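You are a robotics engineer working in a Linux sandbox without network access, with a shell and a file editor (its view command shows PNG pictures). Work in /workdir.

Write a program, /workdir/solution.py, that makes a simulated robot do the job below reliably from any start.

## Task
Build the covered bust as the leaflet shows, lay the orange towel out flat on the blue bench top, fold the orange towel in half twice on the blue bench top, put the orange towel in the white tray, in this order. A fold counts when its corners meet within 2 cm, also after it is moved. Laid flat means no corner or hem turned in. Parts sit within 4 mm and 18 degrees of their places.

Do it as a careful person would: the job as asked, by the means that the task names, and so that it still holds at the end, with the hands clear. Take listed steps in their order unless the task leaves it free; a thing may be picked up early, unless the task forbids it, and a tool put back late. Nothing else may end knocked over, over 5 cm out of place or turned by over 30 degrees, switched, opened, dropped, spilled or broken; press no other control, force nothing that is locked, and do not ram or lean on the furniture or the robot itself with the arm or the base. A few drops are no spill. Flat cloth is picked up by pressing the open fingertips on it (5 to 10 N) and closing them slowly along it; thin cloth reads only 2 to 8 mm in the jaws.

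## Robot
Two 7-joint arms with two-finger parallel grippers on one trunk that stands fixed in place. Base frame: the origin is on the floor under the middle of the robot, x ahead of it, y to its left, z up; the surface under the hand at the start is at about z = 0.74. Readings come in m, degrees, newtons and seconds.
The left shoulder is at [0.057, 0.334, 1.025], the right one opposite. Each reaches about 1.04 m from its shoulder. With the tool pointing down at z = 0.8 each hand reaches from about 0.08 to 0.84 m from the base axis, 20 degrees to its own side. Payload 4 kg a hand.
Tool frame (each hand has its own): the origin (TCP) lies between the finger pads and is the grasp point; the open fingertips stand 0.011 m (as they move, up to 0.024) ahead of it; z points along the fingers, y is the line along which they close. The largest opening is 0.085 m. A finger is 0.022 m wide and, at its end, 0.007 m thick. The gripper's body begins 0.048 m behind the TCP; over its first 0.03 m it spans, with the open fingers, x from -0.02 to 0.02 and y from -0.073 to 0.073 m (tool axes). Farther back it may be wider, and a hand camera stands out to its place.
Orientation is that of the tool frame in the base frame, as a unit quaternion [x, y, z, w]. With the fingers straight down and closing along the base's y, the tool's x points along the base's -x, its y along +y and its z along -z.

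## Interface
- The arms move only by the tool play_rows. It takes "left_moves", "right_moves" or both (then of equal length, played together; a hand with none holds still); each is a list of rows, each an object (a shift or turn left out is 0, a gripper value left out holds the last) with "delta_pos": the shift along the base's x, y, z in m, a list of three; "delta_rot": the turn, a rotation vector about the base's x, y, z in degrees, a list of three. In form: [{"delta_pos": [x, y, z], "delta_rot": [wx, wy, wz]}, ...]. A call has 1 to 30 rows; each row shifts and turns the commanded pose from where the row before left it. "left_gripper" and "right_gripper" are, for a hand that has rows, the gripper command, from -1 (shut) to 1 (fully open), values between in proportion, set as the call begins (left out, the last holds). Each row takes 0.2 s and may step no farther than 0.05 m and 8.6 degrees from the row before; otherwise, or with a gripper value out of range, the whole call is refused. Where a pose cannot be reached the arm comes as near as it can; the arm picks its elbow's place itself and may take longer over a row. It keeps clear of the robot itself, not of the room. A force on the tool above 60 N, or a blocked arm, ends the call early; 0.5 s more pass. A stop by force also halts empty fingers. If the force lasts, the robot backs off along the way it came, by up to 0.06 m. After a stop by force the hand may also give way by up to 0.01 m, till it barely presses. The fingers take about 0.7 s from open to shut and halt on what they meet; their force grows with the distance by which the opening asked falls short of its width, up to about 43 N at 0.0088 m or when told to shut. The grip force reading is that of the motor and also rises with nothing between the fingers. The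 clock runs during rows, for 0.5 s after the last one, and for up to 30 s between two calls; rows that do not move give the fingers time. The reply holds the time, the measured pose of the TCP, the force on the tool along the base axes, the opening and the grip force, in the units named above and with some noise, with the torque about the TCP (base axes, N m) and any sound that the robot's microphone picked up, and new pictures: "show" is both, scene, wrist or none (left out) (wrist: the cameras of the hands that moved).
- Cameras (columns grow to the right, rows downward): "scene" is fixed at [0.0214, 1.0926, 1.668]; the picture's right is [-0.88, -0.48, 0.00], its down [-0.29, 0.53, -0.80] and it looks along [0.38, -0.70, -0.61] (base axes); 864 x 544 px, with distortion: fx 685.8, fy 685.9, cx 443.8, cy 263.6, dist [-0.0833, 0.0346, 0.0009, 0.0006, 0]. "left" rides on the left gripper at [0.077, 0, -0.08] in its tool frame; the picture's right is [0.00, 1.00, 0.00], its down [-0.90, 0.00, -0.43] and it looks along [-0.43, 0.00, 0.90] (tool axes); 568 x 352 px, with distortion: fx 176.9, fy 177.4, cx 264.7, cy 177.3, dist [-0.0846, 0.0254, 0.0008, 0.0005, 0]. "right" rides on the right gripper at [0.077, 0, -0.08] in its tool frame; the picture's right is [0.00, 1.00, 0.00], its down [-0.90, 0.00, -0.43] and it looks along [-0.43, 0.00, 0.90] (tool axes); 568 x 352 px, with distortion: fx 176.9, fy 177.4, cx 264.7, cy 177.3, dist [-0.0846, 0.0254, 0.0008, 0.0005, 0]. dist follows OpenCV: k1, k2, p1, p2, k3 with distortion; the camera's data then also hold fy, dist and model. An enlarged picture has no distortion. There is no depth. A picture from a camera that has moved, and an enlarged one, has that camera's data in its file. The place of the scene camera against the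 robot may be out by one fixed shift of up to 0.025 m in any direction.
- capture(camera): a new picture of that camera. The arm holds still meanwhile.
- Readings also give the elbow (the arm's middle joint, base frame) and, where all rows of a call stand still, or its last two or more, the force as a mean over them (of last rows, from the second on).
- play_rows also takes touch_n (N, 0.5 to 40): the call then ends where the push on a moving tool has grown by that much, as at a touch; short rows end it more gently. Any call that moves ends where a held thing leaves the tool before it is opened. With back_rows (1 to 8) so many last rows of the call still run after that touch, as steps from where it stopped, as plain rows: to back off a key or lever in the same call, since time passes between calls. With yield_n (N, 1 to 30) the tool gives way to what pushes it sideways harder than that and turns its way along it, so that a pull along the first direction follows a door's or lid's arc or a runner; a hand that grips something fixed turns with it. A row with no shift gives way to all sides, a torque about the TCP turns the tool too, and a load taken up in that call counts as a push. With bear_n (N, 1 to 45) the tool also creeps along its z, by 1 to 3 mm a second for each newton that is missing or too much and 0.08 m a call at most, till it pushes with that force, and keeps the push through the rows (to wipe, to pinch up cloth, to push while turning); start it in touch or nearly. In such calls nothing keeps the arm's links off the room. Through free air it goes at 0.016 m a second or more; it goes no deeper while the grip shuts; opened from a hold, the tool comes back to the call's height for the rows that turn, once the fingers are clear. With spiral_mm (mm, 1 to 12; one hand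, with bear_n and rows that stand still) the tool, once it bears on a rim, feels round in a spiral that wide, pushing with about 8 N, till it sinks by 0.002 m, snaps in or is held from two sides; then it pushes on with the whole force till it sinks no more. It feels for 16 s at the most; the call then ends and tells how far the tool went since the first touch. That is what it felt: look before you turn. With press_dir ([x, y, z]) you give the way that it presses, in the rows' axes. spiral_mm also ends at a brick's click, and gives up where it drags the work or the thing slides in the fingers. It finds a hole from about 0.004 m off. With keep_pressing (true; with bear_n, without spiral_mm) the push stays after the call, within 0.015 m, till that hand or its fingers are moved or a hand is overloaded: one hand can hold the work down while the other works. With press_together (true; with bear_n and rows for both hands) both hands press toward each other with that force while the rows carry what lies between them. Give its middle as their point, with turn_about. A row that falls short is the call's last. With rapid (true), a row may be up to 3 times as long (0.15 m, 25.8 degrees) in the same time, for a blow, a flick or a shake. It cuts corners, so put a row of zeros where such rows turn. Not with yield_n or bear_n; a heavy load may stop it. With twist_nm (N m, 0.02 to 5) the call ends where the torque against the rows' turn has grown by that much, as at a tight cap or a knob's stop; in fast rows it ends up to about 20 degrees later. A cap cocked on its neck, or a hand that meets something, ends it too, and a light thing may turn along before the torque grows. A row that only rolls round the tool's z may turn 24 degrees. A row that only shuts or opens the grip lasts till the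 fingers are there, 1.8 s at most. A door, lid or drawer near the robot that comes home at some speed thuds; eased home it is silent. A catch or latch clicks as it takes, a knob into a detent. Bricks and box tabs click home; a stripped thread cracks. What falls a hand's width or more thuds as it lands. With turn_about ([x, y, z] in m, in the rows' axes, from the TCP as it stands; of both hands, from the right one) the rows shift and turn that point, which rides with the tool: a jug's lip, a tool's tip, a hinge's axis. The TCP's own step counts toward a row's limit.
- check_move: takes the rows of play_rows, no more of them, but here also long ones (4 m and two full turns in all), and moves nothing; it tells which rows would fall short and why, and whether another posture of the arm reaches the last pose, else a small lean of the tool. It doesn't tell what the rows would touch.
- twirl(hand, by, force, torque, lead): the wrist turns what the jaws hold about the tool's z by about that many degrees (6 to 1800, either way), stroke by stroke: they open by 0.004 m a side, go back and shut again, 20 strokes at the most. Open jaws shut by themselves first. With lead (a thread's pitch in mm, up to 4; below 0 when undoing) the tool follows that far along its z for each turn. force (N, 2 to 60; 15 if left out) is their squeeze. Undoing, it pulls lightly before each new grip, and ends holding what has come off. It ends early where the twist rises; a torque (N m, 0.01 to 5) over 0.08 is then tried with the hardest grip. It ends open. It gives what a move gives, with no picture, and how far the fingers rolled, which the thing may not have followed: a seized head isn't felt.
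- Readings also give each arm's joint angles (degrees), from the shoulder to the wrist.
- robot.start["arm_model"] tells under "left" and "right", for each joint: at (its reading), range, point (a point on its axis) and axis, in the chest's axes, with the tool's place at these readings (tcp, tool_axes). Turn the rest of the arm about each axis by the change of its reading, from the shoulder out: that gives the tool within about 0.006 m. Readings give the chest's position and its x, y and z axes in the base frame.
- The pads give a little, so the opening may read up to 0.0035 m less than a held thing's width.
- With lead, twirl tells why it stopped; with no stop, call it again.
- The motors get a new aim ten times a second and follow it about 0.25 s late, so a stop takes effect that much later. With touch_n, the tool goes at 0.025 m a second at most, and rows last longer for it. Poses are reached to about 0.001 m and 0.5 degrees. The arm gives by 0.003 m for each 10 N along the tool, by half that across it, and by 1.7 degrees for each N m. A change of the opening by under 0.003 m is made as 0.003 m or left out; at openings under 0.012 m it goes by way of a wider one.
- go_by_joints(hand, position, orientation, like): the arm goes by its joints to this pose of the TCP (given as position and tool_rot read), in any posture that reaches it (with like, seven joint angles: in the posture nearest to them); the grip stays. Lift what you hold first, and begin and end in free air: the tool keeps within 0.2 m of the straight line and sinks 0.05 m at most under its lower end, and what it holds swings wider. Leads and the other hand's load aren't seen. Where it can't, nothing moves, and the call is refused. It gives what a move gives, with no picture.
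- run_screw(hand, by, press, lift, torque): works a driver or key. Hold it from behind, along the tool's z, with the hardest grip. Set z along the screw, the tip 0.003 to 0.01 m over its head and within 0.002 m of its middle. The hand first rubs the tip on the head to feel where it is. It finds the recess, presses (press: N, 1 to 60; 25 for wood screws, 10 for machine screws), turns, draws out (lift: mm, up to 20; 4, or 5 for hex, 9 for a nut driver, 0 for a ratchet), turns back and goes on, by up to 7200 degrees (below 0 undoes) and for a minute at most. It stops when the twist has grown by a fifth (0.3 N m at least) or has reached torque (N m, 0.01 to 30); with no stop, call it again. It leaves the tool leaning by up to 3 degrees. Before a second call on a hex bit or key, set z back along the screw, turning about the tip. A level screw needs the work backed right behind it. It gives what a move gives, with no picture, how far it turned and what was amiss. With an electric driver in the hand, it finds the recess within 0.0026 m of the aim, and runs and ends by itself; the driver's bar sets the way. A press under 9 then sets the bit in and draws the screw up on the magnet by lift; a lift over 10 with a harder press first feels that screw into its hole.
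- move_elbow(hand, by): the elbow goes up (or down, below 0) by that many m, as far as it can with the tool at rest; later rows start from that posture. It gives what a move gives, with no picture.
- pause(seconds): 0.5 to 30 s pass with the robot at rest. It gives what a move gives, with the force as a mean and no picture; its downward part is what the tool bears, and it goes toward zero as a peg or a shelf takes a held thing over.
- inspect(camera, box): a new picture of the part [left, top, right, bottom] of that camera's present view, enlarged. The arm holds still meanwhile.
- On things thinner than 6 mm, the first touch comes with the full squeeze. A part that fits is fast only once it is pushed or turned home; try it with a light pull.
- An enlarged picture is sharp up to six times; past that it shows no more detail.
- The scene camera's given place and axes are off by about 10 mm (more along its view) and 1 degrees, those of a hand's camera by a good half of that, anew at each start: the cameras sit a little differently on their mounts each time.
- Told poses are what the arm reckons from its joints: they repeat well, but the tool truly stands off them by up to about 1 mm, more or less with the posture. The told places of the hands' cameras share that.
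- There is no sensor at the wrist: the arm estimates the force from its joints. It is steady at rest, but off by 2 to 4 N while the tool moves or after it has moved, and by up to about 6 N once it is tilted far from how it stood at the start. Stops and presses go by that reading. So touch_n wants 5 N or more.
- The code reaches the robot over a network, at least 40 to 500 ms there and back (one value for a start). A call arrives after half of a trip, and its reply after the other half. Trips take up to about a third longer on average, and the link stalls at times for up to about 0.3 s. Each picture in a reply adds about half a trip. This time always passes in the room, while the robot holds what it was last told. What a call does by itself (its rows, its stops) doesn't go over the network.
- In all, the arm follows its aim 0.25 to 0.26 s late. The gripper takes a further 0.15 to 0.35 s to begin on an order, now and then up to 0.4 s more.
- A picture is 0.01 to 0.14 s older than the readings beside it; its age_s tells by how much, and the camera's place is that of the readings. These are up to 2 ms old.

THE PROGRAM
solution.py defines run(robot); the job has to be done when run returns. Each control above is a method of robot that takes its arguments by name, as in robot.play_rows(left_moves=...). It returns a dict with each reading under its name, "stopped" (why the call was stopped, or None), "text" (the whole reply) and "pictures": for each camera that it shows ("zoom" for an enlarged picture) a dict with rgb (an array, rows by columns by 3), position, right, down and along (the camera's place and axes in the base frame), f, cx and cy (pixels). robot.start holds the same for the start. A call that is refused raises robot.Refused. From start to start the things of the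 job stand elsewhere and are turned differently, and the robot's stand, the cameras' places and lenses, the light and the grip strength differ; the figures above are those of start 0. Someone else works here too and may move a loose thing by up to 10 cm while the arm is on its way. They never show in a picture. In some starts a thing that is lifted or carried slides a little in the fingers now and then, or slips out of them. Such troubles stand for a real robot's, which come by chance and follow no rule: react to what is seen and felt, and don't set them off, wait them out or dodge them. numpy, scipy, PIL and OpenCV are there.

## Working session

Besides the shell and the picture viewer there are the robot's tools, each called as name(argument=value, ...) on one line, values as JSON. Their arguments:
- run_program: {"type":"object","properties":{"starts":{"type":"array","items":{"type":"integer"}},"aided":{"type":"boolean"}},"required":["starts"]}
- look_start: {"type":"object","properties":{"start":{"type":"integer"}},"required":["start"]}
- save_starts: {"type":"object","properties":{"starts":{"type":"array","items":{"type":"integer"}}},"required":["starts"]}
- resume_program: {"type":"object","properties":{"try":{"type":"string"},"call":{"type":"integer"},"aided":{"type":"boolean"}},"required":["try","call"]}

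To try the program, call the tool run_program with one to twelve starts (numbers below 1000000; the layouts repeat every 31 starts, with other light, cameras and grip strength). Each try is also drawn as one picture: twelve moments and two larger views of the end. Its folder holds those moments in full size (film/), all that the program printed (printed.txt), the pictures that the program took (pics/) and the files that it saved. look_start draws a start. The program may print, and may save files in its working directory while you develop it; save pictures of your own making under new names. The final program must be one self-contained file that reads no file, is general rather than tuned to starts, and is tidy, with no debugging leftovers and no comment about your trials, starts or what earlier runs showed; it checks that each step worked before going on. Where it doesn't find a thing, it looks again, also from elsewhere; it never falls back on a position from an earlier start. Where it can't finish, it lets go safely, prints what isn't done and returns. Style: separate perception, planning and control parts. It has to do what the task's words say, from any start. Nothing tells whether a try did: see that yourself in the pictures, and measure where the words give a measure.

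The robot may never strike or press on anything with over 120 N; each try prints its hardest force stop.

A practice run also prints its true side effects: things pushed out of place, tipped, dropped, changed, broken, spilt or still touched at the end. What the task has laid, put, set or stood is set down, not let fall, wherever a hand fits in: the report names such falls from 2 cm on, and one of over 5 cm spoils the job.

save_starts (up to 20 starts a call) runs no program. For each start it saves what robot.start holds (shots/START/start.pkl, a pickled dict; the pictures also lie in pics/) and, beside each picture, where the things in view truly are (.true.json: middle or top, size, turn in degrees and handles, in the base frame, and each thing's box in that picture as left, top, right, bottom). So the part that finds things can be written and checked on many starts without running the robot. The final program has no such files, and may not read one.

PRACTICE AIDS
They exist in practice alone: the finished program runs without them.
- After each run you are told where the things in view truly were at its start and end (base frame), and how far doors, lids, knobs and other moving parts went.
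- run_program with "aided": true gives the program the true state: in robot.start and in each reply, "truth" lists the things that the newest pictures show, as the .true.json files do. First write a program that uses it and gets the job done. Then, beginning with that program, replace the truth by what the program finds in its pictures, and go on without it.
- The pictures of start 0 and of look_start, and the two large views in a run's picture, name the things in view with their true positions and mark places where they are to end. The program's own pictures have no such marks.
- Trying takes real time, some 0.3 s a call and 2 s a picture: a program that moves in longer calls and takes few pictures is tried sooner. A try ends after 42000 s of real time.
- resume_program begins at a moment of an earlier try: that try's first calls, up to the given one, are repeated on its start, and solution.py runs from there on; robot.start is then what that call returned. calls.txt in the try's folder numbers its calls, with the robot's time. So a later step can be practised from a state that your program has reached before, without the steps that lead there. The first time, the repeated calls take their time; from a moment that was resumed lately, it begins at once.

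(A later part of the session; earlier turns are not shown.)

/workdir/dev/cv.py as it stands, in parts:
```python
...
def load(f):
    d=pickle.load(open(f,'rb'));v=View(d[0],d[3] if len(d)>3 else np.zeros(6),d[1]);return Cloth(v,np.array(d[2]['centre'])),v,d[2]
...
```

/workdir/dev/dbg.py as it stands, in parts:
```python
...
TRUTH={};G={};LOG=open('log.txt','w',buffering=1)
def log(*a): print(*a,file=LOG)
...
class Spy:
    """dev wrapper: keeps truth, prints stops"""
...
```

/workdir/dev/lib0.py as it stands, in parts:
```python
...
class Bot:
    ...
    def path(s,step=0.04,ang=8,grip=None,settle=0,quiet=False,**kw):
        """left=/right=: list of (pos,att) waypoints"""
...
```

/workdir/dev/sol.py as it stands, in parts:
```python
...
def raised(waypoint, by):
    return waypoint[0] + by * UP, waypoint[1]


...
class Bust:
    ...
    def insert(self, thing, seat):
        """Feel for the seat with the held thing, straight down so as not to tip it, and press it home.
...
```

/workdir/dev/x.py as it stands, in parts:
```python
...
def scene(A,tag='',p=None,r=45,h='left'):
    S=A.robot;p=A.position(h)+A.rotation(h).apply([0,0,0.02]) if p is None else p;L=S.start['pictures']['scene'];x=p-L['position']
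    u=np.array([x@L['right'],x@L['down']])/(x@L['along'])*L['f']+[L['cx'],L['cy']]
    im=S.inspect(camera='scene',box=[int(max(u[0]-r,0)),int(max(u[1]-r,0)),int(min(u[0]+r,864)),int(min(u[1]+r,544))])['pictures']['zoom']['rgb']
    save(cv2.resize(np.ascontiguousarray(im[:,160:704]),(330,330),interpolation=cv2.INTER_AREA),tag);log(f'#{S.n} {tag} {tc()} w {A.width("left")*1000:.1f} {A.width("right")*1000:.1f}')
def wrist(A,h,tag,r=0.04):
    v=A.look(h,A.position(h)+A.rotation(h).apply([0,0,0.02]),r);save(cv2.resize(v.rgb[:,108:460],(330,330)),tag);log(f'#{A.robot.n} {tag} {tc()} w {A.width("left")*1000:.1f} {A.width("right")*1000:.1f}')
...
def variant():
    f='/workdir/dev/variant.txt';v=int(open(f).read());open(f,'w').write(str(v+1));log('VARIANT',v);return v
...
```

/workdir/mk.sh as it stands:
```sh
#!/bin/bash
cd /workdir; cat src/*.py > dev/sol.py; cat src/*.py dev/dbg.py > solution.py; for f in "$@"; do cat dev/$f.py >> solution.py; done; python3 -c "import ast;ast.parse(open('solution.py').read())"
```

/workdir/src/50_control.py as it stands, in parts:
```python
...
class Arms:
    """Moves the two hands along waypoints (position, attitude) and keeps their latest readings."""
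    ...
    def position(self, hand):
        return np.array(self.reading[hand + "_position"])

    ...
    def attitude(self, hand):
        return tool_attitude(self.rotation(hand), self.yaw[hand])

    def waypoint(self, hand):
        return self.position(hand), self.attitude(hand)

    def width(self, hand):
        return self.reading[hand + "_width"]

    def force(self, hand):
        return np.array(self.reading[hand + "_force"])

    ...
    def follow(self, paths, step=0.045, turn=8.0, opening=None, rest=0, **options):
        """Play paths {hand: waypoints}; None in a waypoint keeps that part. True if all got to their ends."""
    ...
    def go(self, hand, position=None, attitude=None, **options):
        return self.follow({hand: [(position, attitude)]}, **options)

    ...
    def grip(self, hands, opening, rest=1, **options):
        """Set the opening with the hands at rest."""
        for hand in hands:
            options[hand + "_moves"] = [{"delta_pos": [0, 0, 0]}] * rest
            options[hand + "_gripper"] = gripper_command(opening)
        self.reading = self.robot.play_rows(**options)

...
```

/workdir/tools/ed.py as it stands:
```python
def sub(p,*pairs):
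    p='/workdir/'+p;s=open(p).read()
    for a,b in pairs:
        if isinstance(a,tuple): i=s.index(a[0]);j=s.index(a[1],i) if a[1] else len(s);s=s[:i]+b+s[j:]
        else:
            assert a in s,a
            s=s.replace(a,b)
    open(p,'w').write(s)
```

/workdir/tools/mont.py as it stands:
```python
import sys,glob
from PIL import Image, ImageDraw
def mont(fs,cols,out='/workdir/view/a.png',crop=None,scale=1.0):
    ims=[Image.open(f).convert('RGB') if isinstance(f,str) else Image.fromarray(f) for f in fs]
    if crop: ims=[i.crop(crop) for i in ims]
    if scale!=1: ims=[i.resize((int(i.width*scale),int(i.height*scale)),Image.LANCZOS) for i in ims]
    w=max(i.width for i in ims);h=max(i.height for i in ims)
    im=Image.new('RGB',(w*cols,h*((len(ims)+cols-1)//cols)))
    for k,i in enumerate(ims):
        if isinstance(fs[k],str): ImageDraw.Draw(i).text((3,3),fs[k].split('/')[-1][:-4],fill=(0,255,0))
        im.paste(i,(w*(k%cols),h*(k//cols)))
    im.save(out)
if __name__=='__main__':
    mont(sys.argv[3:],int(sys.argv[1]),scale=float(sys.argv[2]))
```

View /workdir/view/a.png

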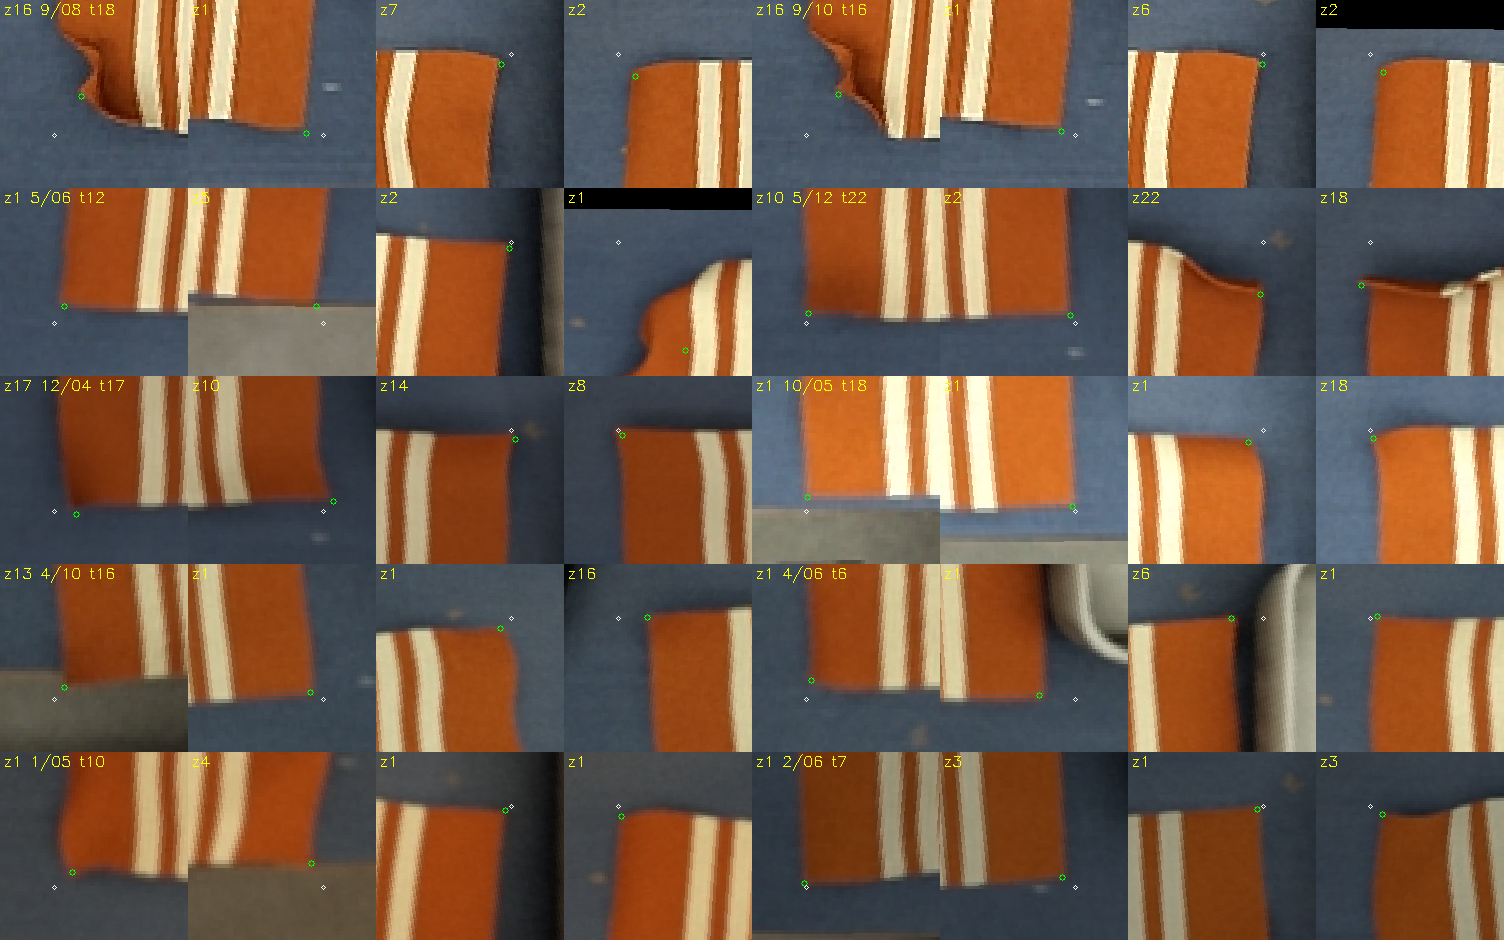

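```bash
cd /workdir && ls runs/042_start6 runs/042_start6/film | head -40 | paste -sd' '; sed -n '125,140p' runs/042_start6/calls.txt | cut -c1-150; grep -A6 "sight cover" runs/042_start6/log.txt | grep -v bare | cut -c1-140 | head -12; python3 tools/mont.py 4 0.45 $(for r in 016_start14 022_start0 023_start7 042_start6; do ls runs/$r/film/*.png | tail -1; done)
```

```text
runs/042_start6: calls.txt film film.png log.txt pics printed.txt solution.py  runs/042_start6/film: 00_0s.png 01_19s.png 02_34s.png 03_51s.png 04_75s.png 05_93s.png 06_120s.png 07_143s.png 08_173s.png 09_206s.png 10_242s.png 11_279s.png
125 193.6 s inspect
126 197.7 s play_rows
127 197.9 s inspect
128 199.9 s play_rows
129 200.2 s inspect
130 203.1 s play_rows
131 205.6 s go_by_joints
132 206.7 s go_by_joints
133 208.7 s play_rows
134 208.9 s inspect
135 209.3 s inspect
136 209.7 s inspect
137 210.0 s inspect
138 210.4 s inspect
139 210.8 s inspect
140 211.2 s inspect
#116 t176 sight cover true-est [0.5 0.9] z 0 yaw 0.0 tilt 0 | w 85.1 F [0.7, 1.3, -0.2] j7 91
#116 t176 grasp [30.  10.4  6. ] gap 0.132 | w 85.1 F [0.7, 1.3, -0.2] j7 91
#121 t187 gripped | w 27.7 F [1.2, 0.9, 0.8] j7 151
  STOP 189.0 stopped in row 6 (left hand): the held thing left the tool
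#122 t189 travel short (array([0.7, 0.3, 1.1]), array([28.9, 10.5,  5.8])) (array([0.7, 0.5, 1. ]), array([29.9, 12.4,  6.2])) [-15.4, 48.6,
#122 t189 carried False | w 0.0 F [0.8, -0.4, 0.8] j7 154
--
#127 t198 sight cover None | w 85.1 F [1.5, -1.2, -0.3] j7 76
#129 t200 sight cover None | w 85.1 F [1.2, -0.3, 0.2] j7 76
#160 t228 surveyed cover None | w 85.1 F [1.6, -0.8, -0.5] j7 90
#191 t253 surveyed cover None | w 85.1 F [1.8, -1.0, 0.2] j7 91
#222 t279 surveyed cover None | w 85.1 F [1.7, -1.5, -0.5] j7 91
```

View /workdir/view/a.png

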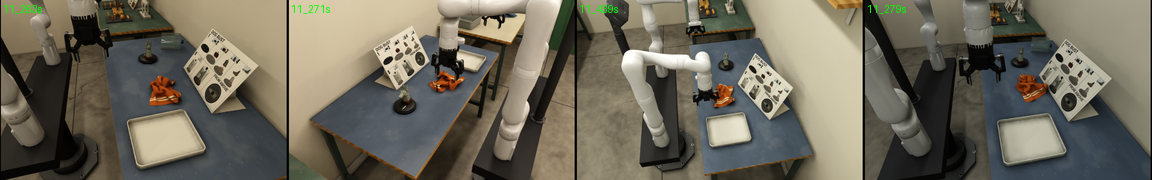

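```bash
cd /workdir && cat > dev/e7.py <<'EOF'
def run(robot):
    S=Spy(robot);A=G['arms']=Arms(S);h='left'
    def cv(tag): t=TRUTH['clear dust cover'];log(tag,A.reading['time_s'],1000*A.position(h),A.width(h),A.force(h),{k:t[k] for k in('centre','tilt','foot_top_z') if k in t})
    log(TRUTH['clear dust cover']);wrist(A,h,'grip',0.05);scene(A,'grip',r=50)
    A.follow({h:[raised(A.waypoint(h),0.02)]},step=0.025);cv('lift')
    for i in range(6):
        ok=A.follow({h:[raised(A.waypoint(h),0.025)]},step=0.025);cv(f'up{i}')
        if not ok: break
    wrist(A,h,'after',0.15)
    for i in range(5): A.reading=S.pause(seconds=0.5);cv('wait')
    scene(A,'end',r=120)
EOF
./mk.sh x e7; python3 - <<'EOF'
import json;d=json.load(open('/workdir/shots/0/pics/'+[f for f in __import__('os').listdir('/workdir/shots/0/pics') if 'scene.true' in f][0]))
for t in (d if isinstance(d,list) else d['things']):
    if 'cover' in t['name']: print(t)
EOF
```

```text
{'name': 'clear dust cover', 'centre': [0.668, 0.507, 0.825], 'size': [0.129, 0.129, 0.17], 'yaw': 28.0, 'tilt': 0, 'foot_top_z': [0.74, 0.91], 'box': [228, 308, 316, 422]}
```

resume_program(try="042_start6", call=121, aided=true)

```text
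start 6: the program ran to its end; ended at 201 s after 16 calls; force stops 0; side effects: bu cover on the floor; picture: runs/043_start6/film.png
truly, at the start (base frame, m): walnut plinth middle [0.42, 0.542, 0.761], turned -26.0 degrees; grey bust neck middle [0.59, 0.495, 0.772], turned 21.0 degrees; grey bust head middle [0.543, 0.291, 0.773], turned -93.0 degrees; clear dust cover middle [0.74, 0.471, 0.825], turned 166.0 degrees; orange towel middle [0.669, -0.003, 0.76], its own corners [[0.632, 0.027, 0.741], [0.718, 0.101, 0.759], [0.723, -0.003, 0.758], [0.605, -0.134, 0.741]], 30% lying open; blue bench top top [0.72, 0.0, 0.74], turned -90.0 degrees; white tray top [0.56, -0.37, 0.744], turned -90.0 degrees; bust stand middle [0.665, 0.29, 0.757], turned -90.0 degrees; white tray middle [0.56, -0.37, 0.755], turned -90.0 degrees
truly, at the end (base frame, m): walnut plinth middle [0.665, 0.267, 0.781], turned 0.0 degrees; grey bust neck middle [0.665, 0.272, 0.814], turned -91.0 degrees; grey bust head middle [0.665, 0.298, 0.863], turned -92.0 degrees; clear dust cover middle [0.405, 0.804, 0.065], turned 88.0 degrees; orange towel middle [0.669, -0.003, 0.76], its own corners [[0.632, 0.027, 0.741], [0.718, 0.101, 0.759], [0.723, -0.003, 0.758], [0.605, -0.134, 0.741]], 30% lying open; blue bench top top [0.72, 0.0, 0.74], turned -90.0 degrees; white tray top [0.56, -0.37, 0.744], turned -90.0 degrees; bust stand middle [0.665, 0.29, 0.757], turned -90.0 degrees; white tray middle [0.56, -0.37, 0.755], turned -90.0 degrees
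```

```bash
cd /workdir && cut -c1-200 runs/043_start6/log.txt | grep -v "^#"; python3 tools/mont.py 4 1 runs/043_start6/x*.png
```

```text
{'name': 'clear dust cover', 'centre': [0.741, 0.471, 0.825], 'size': [0.129, 0.129, 0.17], 'yaw': 166.0, 'tilt': 0, 'foot_top_z': [0.74, 0.91]}
lift 191.3 [739.5 469.4 934.6] 0.0277 [ 1.3  0.4 -2.1] {'centre': [0.741, 0.47, 0.845], 'tilt': 0, 'foot_top_z': [0.76, 0.93]}
up0 192.4 [739.1 469.9 959.2] 0.0277 [ 1.1 -0.2 -2.2] {'centre': [0.741, 0.471, 0.87], 'tilt': 0, 'foot_top_z': [0.785, 0.955]}
  STOP 193.6 stopped in row 2 (left hand): the held thing left the tool
up1 193.6 [739.5 469.  984.8] 0.0 [ 1.1  0.  -0.5] {'centre': [0.807, 0.605, 0.806], 'tilt': 90, 'foot_top_z': [0.728, 0.884]}
wait 195.2 [739.5 469.  984.8] 0.0 [ 1.1 -0.1 -0.3] {'centre': [0.527, 0.724, 0.09], 'tilt': 144, 'foot_top_z': [-0.022, 0.202]}
wait 196.5 [739.5 469.  984.8] 0.0 [ 1.1  0.  -0.4] {'centre': [0.405, 0.804, 0.065], 'tilt': 90, 'foot_top_z': [0.0, 0.129]}
wait 197.7 [739.5 469.  984.8] 0.0 [ 1.2 -0.1 -0.3] {'centre': [0.405, 0.804, 0.065], 'tilt': 90, 'foot_top_z': [0.0, 0.129]}
wait 198.9 [739.5 469.  984.8] 0.0 [ 1.1 -0.1 -0.3] {'centre': [0.405, 0.804, 0.065], 'tilt': 90, 'foot_top_z': [0.0, 0.129]}
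wait 200.2 [739.5 469.  984.8] 0.0 [ 1.  -0.1 -0.4] {'centre': [0.405, 0.804, 0.065], 'tilt': 90, 'foot_top_z': [0.0, 0.129]}
```

View /workdir/view/a.png

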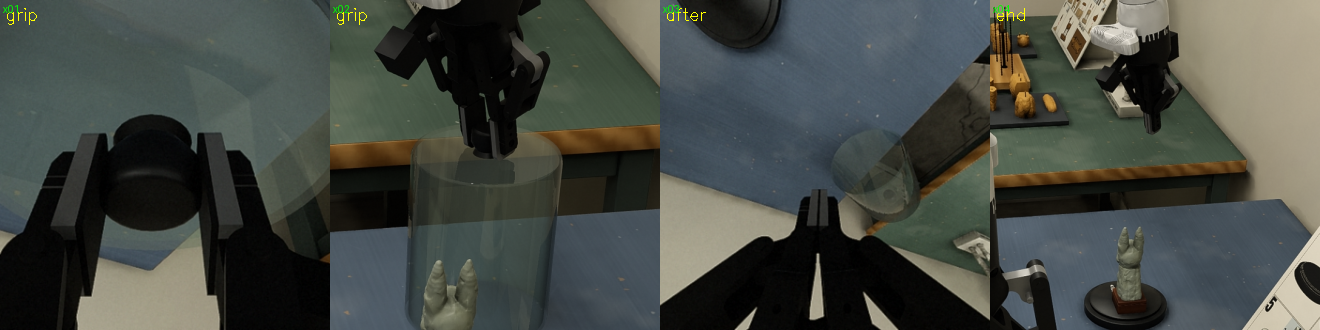

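```bash
cd /workdir && cat > dev/e7.py <<'EOF'
def run(robot):
    S=Spy(robot);A=G['arms']=Arms(S);h='left';v=variant()
    def cv(tag): t=TRUTH['clear dust cover'];log(tag,A.reading['time_s'],1000*A.position(h),A.width(h),A.reading['left_finger_force'],{k:t[k] for k in('centre','tilt','foot_top_z') if k in t})
    cv('start')
    A.grip([h],[0.0255,0.0255,0.0265][v],rest=4);cv('grip')
    if v==0: ok=A.follow({h:[raised(A.waypoint(h),0.174)]},step=0.025)
    else: ok=A.follow({h:[raised(A.waypoint(h),0.174)]},step=0.01)
    cv('up')
    for i in range(2): A.reading=S.pause(seconds=0.5);cv('wait')
EOF
echo 0 > dev/variant.txt; ./mk.sh x e7
```

```text
(no output)
```

resume_program(try="042_start6", call=120, aided=true)

```text
start 6: the program ran to its end; ended at 194 s after 8 calls; force stops 0; side effects: none; picture: runs/044_start6/film.png
truly, at the start (base frame, m): walnut plinth middle [0.42, 0.542, 0.761], turned -26.0 degrees; grey bust neck middle [0.59, 0.495, 0.772], turned 21.0 degrees; grey bust head middle [0.543, 0.291, 0.773], turned -93.0 degrees; clear dust cover middle [0.74, 0.471, 0.825], turned 166.0 degrees; orange towel middle [0.669, -0.003, 0.76], its own corners [[0.632, 0.027, 0.741], [0.718, 0.101, 0.759], [0.723, -0.003, 0.758], [0.605, -0.134, 0.741]], 30% lying open; blue bench top top [0.72, 0.0, 0.74], turned -90.0 degrees; white tray top [0.56, -0.37, 0.744], turned -90.0 degrees; bust stand middle [0.665, 0.29, 0.757], turned -90.0 degrees; white tray middle [0.56, -0.37, 0.755], turned -90.0 degrees
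truly, at the end (base frame, m): walnut plinth middle [0.665, 0.267, 0.781], turned 0.0 degrees; grey bust neck middle [0.665, 0.272, 0.814], turned -91.0 degrees; grey bust head middle [0.665, 0.298, 0.863], turned -92.0 degrees; clear dust cover middle [0.841, 0.561, 0.805], turned 132.0 degrees; orange towel middle [0.669, -0.003, 0.76], its own corners [[0.632, 0.027, 0.741], [0.718, 0.101, 0.759], [0.723, -0.003, 0.758], [0.605, -0.134, 0.741]], 30% lying open; blue bench top top [0.72, 0.0, 0.74], turned -90.0 degrees; white tray top [0.56, -0.37, 0.744], turned -90.0 degrees; bust stand middle [0.665, 0.29, 0.757], turned -90.0 degrees; white tray middle [0.56, -0.37, 0.755], turned -90.0 degrees
```

```bash
cd /workdir && cut -c1-200 runs/044_start6/log.txt
```

```text
VARIANT 0
start 187.6 [739.5 469.5 914. ] 0.03 0.0 {'centre': [0.74, 0.471, 0.825], 'tilt': 0, 'foot_top_z': [0.74, 0.91]}
grip 189.4 [739.4 469.9 914.1] 0.0277 19.9 {'centre': [0.741, 0.471, 0.825], 'tilt': 0, 'foot_top_z': [0.74, 0.91]}
  STOP 191.1 stopped in row 5 (left hand): the held thing left the tool
up 191.1 [ 738.7  469.8 1030. ] 0.0251 0.0 {'centre': [0.853, 0.571, 0.813], 'tilt': 86, 'foot_top_z': [0.718, 0.907]}
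wait 192.3 [ 738.7  469.9 1030.1] 0.0251 0.0 {'centre': [0.841, 0.561, 0.805], 'tilt': 90, 'foot_top_z': [0.715, 0.894]}
wait 193.6 [ 738.7  469.9 1030. ] 0.0251 0.1 {'centre': [0.841, 0.561, 0.805], 'tilt': 90, 'foot_top_z': [0.715, 0.894]}
```

```bash
cd /workdir && cat > dev/e7.py <<'EOF'
def run(robot):
    S=Spy(robot);A=G['arms']=Arms(S);h='left';v=variant()
    def cv(tag): t=TRUTH['clear dust cover'];log(tag,A.reading['time_s'],1000*A.position(h),A.attitude(h),A.width(h),A.reading['left_finger_force'],A.force(h),{k:t[k] for k in('centre','tilt','foot_top_z') if k in t})
    p,a=A.waypoint(h);A.grip([h],0.06,rest=3)
    A.go(h,p,[[120,10,6],[210,8,0],[90,20,0]][v]);cv('start')
    A.grip([h],0.03,rest=2);A.grip([h],0.0255,rest=4);cv('grip')
    for i in range(12):
        ok=A.follow({h:[raised(A.waypoint(h),0.015)]},step=0.025);cv(f'up{i}')
        if not ok: break
    for i in range(2): A.reading=S.pause(seconds=0.5);cv('wait')
EOF
echo 0 > dev/variant.txt; ./mk.sh x e7
```

```text
(no output)
```

resume_program(try="042_start6", call=120, aided=true)

```text
start 6: the program ran to its end; ended at 211 s after 22 calls; force stops 0; side effects: bu cover is still touched; picture: runs/045_start6/film.png
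truly, at the start (base frame, m): walnut plinth middle [0.42, 0.542, 0.761], turned -26.0 degrees; grey bust neck middle [0.59, 0.495, 0.772], turned 21.0 degrees; grey bust head middle [0.543, 0.291, 0.773], turned -93.0 degrees; clear dust cover middle [0.74, 0.471, 0.825], turned 166.0 degrees; orange towel middle [0.669, -0.003, 0.76], its own corners [[0.632, 0.027, 0.741], [0.718, 0.101, 0.759], [0.723, -0.003, 0.758], [0.605, -0.134, 0.741]], 30% lying open; blue bench top top [0.72, 0.0, 0.74], turned -90.0 degrees; white tray top [0.56, -0.37, 0.744], turned -90.0 degrees; bust stand middle [0.665, 0.29, 0.757], turned -90.0 degrees; white tray middle [0.56, -0.37, 0.755], turned -90.0 degrees
truly, at the end (base frame, m): walnut plinth middle [0.665, 0.267, 0.781], turned 0.0 degrees; grey bust neck middle [0.665, 0.272, 0.814], turned -91.0 degrees; grey bust head middle [0.665, 0.298, 0.863], turned -92.0 degrees; clear dust cover middle [0.742, 0.472, 1.004], turned 166.0 degrees; orange towel middle [0.669, -0.003, 0.76], its own corners [[0.632, 0.027, 0.741], [0.718, 0.101, 0.759], [0.723, -0.003, 0.758], [0.605, -0.134, 0.741]], 30% lying open; blue bench top top [0.72, 0.0, 0.74], turned -90.0 degrees; white tray top [0.56, -0.37, 0.744], turned -90.0 degrees; white tray middle [0.56, -0.37, 0.755], turned -90.0 degrees; bust stand middle [0.665, 0.29, 0.757], turned -90.0 degrees
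```

```bash
cd /workdir && cut -c1-200 runs/045_start6/log.txt
```

```text
VARIANT 0
start 192.6 [739.6 469.5 915.4] [120.5   9.9   6. ] 0.0601 0.1 [ 0.9 -1.1  0.4] {'centre': [0.74, 0.471, 0.825], 'tilt': 0, 'foot_top_z': [0.74, 0.91]}
grip 196.5 [739.1 470.2 915. ] [120.3   9.8   5.9] 0.0281 20.3 [ 1.  -0.3  3.7] {'centre': [0.741, 0.472, 0.825], 'tilt': 0, 'foot_top_z': [0.74, 0.91]}
up0 197.5 [738.6 470.  926.9] [120.4   9.6   5.7] 0.0281 20.4 [ 1.5 -0.5 -3.2] {'centre': [0.741, 0.472, 0.837], 'tilt': 0, 'foot_top_z': [0.752, 0.922]}
up1 198.4 [738.9 469.8 943.5] [120.5   9.7   5.8] 0.0281 20.6 [ 0.6 -0.4 -2.5] {'centre': [0.741, 0.472, 0.853], 'tilt': 0, 'foot_top_z': [0.768, 0.939]}
up2 199.4 [739.6 470.2 958.9] [120.5   9.8   5.9] 0.0281 20.0 [ 0.8 -0.5 -2.5] {'centre': [0.742, 0.472, 0.869], 'tilt': 0, 'foot_top_z': [0.784, 0.954]}
up3 200.4 [738.9 470.3 974.4] [120.5   9.8   5.9] 0.0281 20.4 [ 1.4  0.3 -2.1] {'centre': [0.741, 0.472, 0.884], 'tilt': 0, 'foot_top_z': [0.799, 0.97]}
up4 201.4 [739.1 470.5 988.6] [120.5   9.7   5.8] 0.0281 20.3 [ 0.1  0.7 -1.8] {'centre': [0.741, 0.472, 0.899], 'tilt': 0, 'foot_top_z': [0.813, 0.984]}
up5 202.3 [ 738.9  469.8 1003.6] [120.5   9.7   5.8] 0.0281 20.1 [ 1.1 -0.4 -3. ] {'centre': [0.741, 0.472, 0.914], 'tilt': 0, 'foot_top_z': [0.829, 0.999]}
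up6 203.2 [ 739.2  470.  1019.2] [120.5   9.8   5.9] 0.0281 20.5 [ 0.5  0.2 -2.4] {'centre': [0.742, 0.472, 0.929], 'tilt': 0, 'foot_top_z': [0.844, 1.014]}
up7 204.3 [ 739.3  470.  1033.9] [120.5   9.8   5.9] 0.0281 19.8 [ 1.   0.4 -1.9] {'centre': [0.742, 0.472, 0.944], 'tilt': 0, 'foot_top_z': [0.859, 1.029]}
up8 205.4 [ 739.5  470.4 1049.4] [120.5   9.8   5.9] 0.0281 20.1 [ 1.5 -0.1 -1.8] {'centre': [0.742, 0.472, 0.959], 'tilt': 0, 'foot_top_z': [0.874, 1.045]}
up9 206.6 [ 739.8  470.  1063.5] [120.5   9.8   5.9] 0.0281 21.0 [ 0.3 -0.2 -2. ] {'centre': [0.742, 0.472, 0.974], 'tilt': 0, 'foot_top_z': [0.888, 1.059]}
up10 207.7 [ 739.3  470.  1078.9] [120.5   9.8   5.9] 0.0281 20.0 [ 1.3 -1.1 -3. ] {'centre': [0.742, 0.472, 0.989], 'tilt': 0, 'foot_top_z': [0.904, 1.074]}
up11 208.8 [ 738.7  470.3 1093.2] [120.4  10.    5.9] 0.0281 20.7 [ 0.9 -0.4 -1.2] {'centre': [0.741, 0.472, 1.003], 'tilt': 0, 'foot_top_z': [0.918, 1.089]}
wait 210.0 [ 738.7  470.3 1093.7] [120.3  10.1   5.8] 0.0281 19.8 [ 0.8 -0.2 -1.2] {'centre': [0.742, 0.472, 1.004], 'tilt': 0, 'foot_top_z': [0.918, 1.09]}
wait 211.3 [ 738.8  470.3 1093.6] [120.3  10.1   5.8] 0.0281 20.5 [ 1.  -0.3 -1.2] {'centre': [0.742, 0.472, 1.004], 'tilt': 0, 'foot_top_z': [0.918, 1.089]}
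```

```bash
cd /workdir && python3 - <<'EOF'
import sys;sys.path.insert(0,'tools')
from ed import sub
sub('dev/e7.py',("[[120,10,6],[210,8,0],[90,20,0]][v]","[[210,10,6],[120,10,6],[90,20,0]][v]"),("range(12)","range(1)"),("A.waypoint(h),0.015","A.waypoint(h),0.174"))
EOF
echo 0 > dev/variant.txt; ./mk.sh x e7
```

```text
(no output)
```

resume_program(try="042_start6", call=120, aided=true)

```text
start 6: the program ran to its end; ended at 204 s after 12 calls; force stops 0; side effects: bu cover is still touched; picture: runs/046_start6/film.png
truly, at the start (base frame, m): walnut plinth middle [0.42, 0.542, 0.761], turned -26.0 degrees; grey bust neck middle [0.59, 0.495, 0.772], turned 21.0 degrees; grey bust head middle [0.543, 0.291, 0.773], turned -93.0 degrees; clear dust cover middle [0.74, 0.471, 0.825], turned 166.0 degrees; orange towel middle [0.669, -0.003, 0.76], its own corners [[0.632, 0.027, 0.741], [0.718, 0.101, 0.759], [0.723, -0.003, 0.758], [0.605, -0.134, 0.741]], 30% lying open; blue bench top top [0.72, 0.0, 0.74], turned -90.0 degrees; white tray top [0.56, -0.37, 0.744], turned -90.0 degrees; bust stand middle [0.665, 0.29, 0.757], turned -90.0 degrees; white tray middle [0.56, -0.37, 0.755], turned -90.0 degrees
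truly, at the end (base frame, m): walnut plinth middle [0.665, 0.267, 0.781], turned 0.0 degrees; grey bust neck middle [0.665, 0.272, 0.814], turned -91.0 degrees; grey bust head middle [0.665, 0.298, 0.863], turned -92.0 degrees; clear dust cover middle [0.74, 0.471, 0.999], turned 166.0 degrees; orange towel middle [0.669, -0.003, 0.76], its own corners [[0.632, 0.027, 0.741], [0.718, 0.101, 0.759], [0.723, -0.003, 0.758], [0.605, -0.134, 0.741]], 30% lying open; blue bench top top [0.72, 0.0, 0.74], turned -90.0 degrees; white tray top [0.56, -0.37, 0.744], turned -90.0 degrees; white tray middle [0.56, -0.37, 0.755], turned -90.0 degrees; bust stand middle [0.665, 0.29, 0.757], turned -90.0 degrees
```

resume_program(try="042_start6", call=120, aided=true)

```text
start 6: the program ran to its end; ended at 202 s after 11 calls; force stops 0; side effects: bu cover is still touched; picture: runs/047_start6/film.png
truly, at the start (base frame, m): walnut plinth middle [0.42, 0.542, 0.761], turned -26.0 degrees; grey bust neck middle [0.59, 0.495, 0.772], turned 21.0 degrees; grey bust head middle [0.543, 0.291, 0.773], turned -93.0 degrees; clear dust cover middle [0.74, 0.471, 0.825], turned 166.0 degrees; orange towel middle [0.669, -0.003, 0.76], its own corners [[0.632, 0.027, 0.741], [0.718, 0.101, 0.759], [0.723, -0.003, 0.758], [0.605, -0.134, 0.741]], 30% lying open; blue bench top top [0.72, 0.0, 0.74], turned -90.0 degrees; white tray top [0.56, -0.37, 0.744], turned -90.0 degrees; bust stand middle [0.665, 0.29, 0.757], turned -90.0 degrees; white tray middle [0.56, -0.37, 0.755], turned -90.0 degrees
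truly, at the end (base frame, m): walnut plinth middle [0.665, 0.267, 0.781], turned 0.0 degrees; grey bust neck middle [0.665, 0.272, 0.814], turned -91.0 degrees; grey bust head middle [0.665, 0.298, 0.863], turned -92.0 degrees; clear dust cover middle [0.742, 0.472, 0.999], turned 166.0 degrees; orange towel middle [0.669, -0.003, 0.76], its own corners [[0.632, 0.027, 0.741], [0.718, 0.101, 0.759], [0.723, -0.003, 0.758], [0.605, -0.134, 0.741]], 30% lying open; blue bench top top [0.72, 0.0, 0.74], turned -90.0 degrees; white tray top [0.56, -0.37, 0.744], turned -90.0 degrees; white tray middle [0.56, -0.37, 0.755], turned -90.0 degrees; bust stand middle [0.665, 0.29, 0.757], turned -90.0 degrees
```

```bash
cd /workdir && cut -c1-200 runs/04[67]_start6/log.txt
```

```text
VARIANT 0
start 195.5 [739.6 469.3 914.4] [210.1  10.2   5.9] 0.0601 0.0 [0.5 0.5 0.9] {'centre': [0.74, 0.471, 0.825], 'tilt': 0, 'foot_top_z': [0.74, 0.91]}
grip 199.4 [739.2 470.2 914.6] [210.1  10.2   5.9] 0.0277 20.2 [0.5 0.3 1.9] {'centre': [0.74, 0.471, 0.825], 'tilt': 0, 'foot_top_z': [0.74, 0.91]}
up0 201.6 [ 739.3  470.3 1088. ] [210.1  10.1   5.8] 0.0277 20.3 [ 0.7 -0.9 -1.6] {'centre': [0.74, 0.471, 0.998], 'tilt': 0, 'foot_top_z': [0.913, 1.083]}
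wait 202.8 [ 739.3  470.4 1088.7] [210.1  10.2   5.9] 0.0277 20.4 [ 0.5 -0.8 -0.9] {'centre': [0.74, 0.471, 0.999], 'tilt': 0, 'foot_top_z': [0.914, 1.084]}
wait 204.1 [ 739.3  470.4 1088.6] [210.1  10.2   5.9] 0.0277 20.5 [ 0.5 -0.9 -0.9] {'centre': [0.74, 0.471, 0.999], 'tilt': 0, 'foot_top_z': [0.914, 1.084]}
VARIANT 1
start 192.6 [739.6 469.5 915.4] [120.5   9.9   6. ] 0.0601 0.1 [ 0.9 -1.1  0.4] {'centre': [0.74, 0.471, 0.825], 'tilt': 0, 'foot_top_z': [0.74, 0.91]}
grip 196.5 [739.1 470.2 915. ] [120.3   9.8   5.9] 0.0281 20.3 [ 1.6 -0.2  2. ] {'centre': [0.741, 0.472, 0.825], 'tilt': 0, 'foot_top_z': [0.74, 0.91]}
up0 198.9 [ 739.9  469.7 1088.3] [120.3   9.8   5.9] 0.0281 20.5 [ 0.8  0.3 -1.8] {'centre': [0.742, 0.472, 0.998], 'tilt': 0, 'foot_top_z': [0.913, 1.083]}
wait 200.2 [ 739.3  469.9 1088.6] [120.3   9.8   5.9] 0.0281 20.6 [ 0.8  0.  -1.8] {'centre': [0.742, 0.472, 0.999], 'tilt': 0, 'foot_top_z': [0.913, 1.084]}
wait 201.4 [ 739.5  470.  1088.7] [120.3   9.8   5.9] 0.0281 20.0 [ 0.6 -0.4 -2.1] {'centre': [0.742, 0.472, 0.999], 'tilt': 0, 'foot_top_z': [0.914, 1.084]}
```

```bash
cd /workdir && ls && wc -l src/*.py && cat mk.sh && cat dev/dbg.py && cat dev/d1.py
```

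```text
dev
mk.sh
pics
runs
shots
solution.py
src
start0
tools
view
    71 src/00_head.py
   142 src/10_camera.py
   217 src/20_things.py
   102 src/25_bench.py
   135 src/30_cloth.py
   228 src/40_plan.py
   304 src/45_cloth_plan.py
   157 src/50_control.py
    72 src/55_work.py
   244 src/60_bust.py
   238 src/70_towel.py
  1910 total
#!/bin/bash
cd /workdir; cat src/*.py > dev/sol.py; cat src/*.py dev/dbg.py > solution.py; for f in "$@"; do cat dev/$f.py >> solution.py; done; python3 -c "import ast;ast.parse(open('solution.py').read())"

import pickle,time
TRUTH={};G={};LOG=open('log.txt','w',buffering=1)
def log(*a): print(*a,file=LOG)
np.set_printoptions(precision=1,suppress=True,linewidth=200)
class Spy:
    """dev wrapper: keeps truth, prints stops"""
    def __init__(s,r):
        s._r=r;s.Refused=r.Refused;s.start=dict(r.start);s.note(r.start);s.n=0;s.last=r.start
        if 'left_position' not in s.start or not {'left','right','scene'}<=set(s.start.get('pictures') or {}):
            pics={h:s.note(r.capture(camera=h))['pictures'][h] for h in('left','right','scene')}
            s.start=dict(r.pause(seconds=0.5));s.start['pictures']=pics;s.n=4
        G['spy']=s
    def note(s,r):
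        for t in r.get('truth') or []: TRUTH[t['name']+('_top' if 'top' in t else '')]=t
        if 'left_position' in r: s.last=r
        if r.get('stopped'): log('  STOP',r['time_s'],r['stopped'].split('; the comm')[0])
        return r
    def __getattr__(s,n):
        f=getattr(s._r,n)
        def call(**k):
            s.n+=1;return s.note(f(**k))
        return call
def st(A,h):
    r=A.reading;return f"t={r['time_s']} p={r[h+'_position']} F={r[h+'_force']} w={r[h+'_width']} ff={r[h+'_finger_force']}"
def tw():
    t=TRUTH['orange towel'];c=np.array(t['own_corners']);d=np.linalg.norm(c[:,None]-c,axis=2)*1000;return f"{np.round(1000*(c-[0,0,.74])).astype(int).tolist()} open {t['lies_open']} top {1000*(t['top_z']-.74):.0f}"+(f" SPREAD {d.max():.0f}" if d.max()<80 else f" PAIRS {np.sort(d,1)[:,1].max():.0f}" if np.sort(d,1)[:,1].max()<50 else '')
NAMES={'stand':'bust stand','cover':'clear dust cover','plinth':'walnut plinth','neck':'grey bust neck','head':'grey bust head'}
def debug(msg,thing=None,pose=None,level=0.0):
    r=G['spy'].last;o=f"#{G['spy'].n} t{r['time_s']:.0f} {msg}"
    if thing is not None:
        o+=' '+thing.name
        t=TRUTH.get(NAMES[thing.name])
        if pose is None: o+=' None'
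        elif t:
            y=t['yaw']+180;q=np.array(t['centre'][:2])+direction(y)*{'head':-0.0192,'neck':-0.0062}.get(thing.name,0)
            o+=f" true-est {(q-pose[:2])*1000} z {(t['foot_top_z'][0]-0.74-level)*1000:.0f} yaw {wrap(y-pose[2],thing.period or 360) if thing is not COVER else 0:.1f} tilt {t['tilt']}"
        else: o+=f" {pose*[1000,1000,1]}"
    log(o+f" | w {r['left_width']*1000:.1f} F {r['left_force']} j7 {r['left_joint angles'][6]:.0f}")
_v=[0]
def debug_view(view,cloth):
    _v[0]+=1;pickle.dump((view.picture,view.bench_tone,TRUTH['orange towel'],G['arms'].mount[min(SIDE,key=lambda h:np.linalg.norm(G['arms'].position(h)-view.origin))]),open(f'top{_v[0]:02d}.pkl','wb'))
    q,m=cloth.quadrilateral
    log(f"#{G['spy'].n} t{G['spy'].last['time_s']:.0f} VIEW{_v[0]} {tw()} area {cloth.area/.10275:.2f} whole {cloth.whole} misfit {m*1000:.0f} sides {np.linalg.norm(q-np.roll(q,1,0),axis=1)*1000}")
def setup(robot,bust=True):
    """survey and bust, or the state that an earlier try saved"""
    import os
    S=Spy(robot);A=G['arms']=Arms(S);P=Workplace(A)
    if robot.start['time_s']>1:
        d=pickle.load(open('/workdir/dev/state.pkl','rb'));A.mount,A.bench_tone=d['mount'],d['tone'];P.plan=BenchPlan.__new__(BenchPlan);P.plan.__dict__=d['plan'];P.plan.grid=Grid((0.15, -0.95), (1.25, 0.95), 0.005)
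        P.poses=dict(zip(P.poses,d['poses']));P.built=list(Bust.order);return S,A,P
    P.survey()
    if bust: Bust(P).build()
    pickle.dump(dict(mount=A.mount,tone=A.bench_tone,plan={k:v for k,v in P.plan.__dict__.items() if k not in('views','grid')},poses=list(P.poses.values())),open('state.pkl','wb'))
    log(f'#{S.n} BUST DONE');return S,A,P
TRIES=14;ROUNDS=1
def run(robot):
    S,A,P=setup(robot);A.go_home();T=Towel(P)
    try: T.fold_and_stow();log('DONE')
    except Trouble as e: log(e)
    A.go_home()
```

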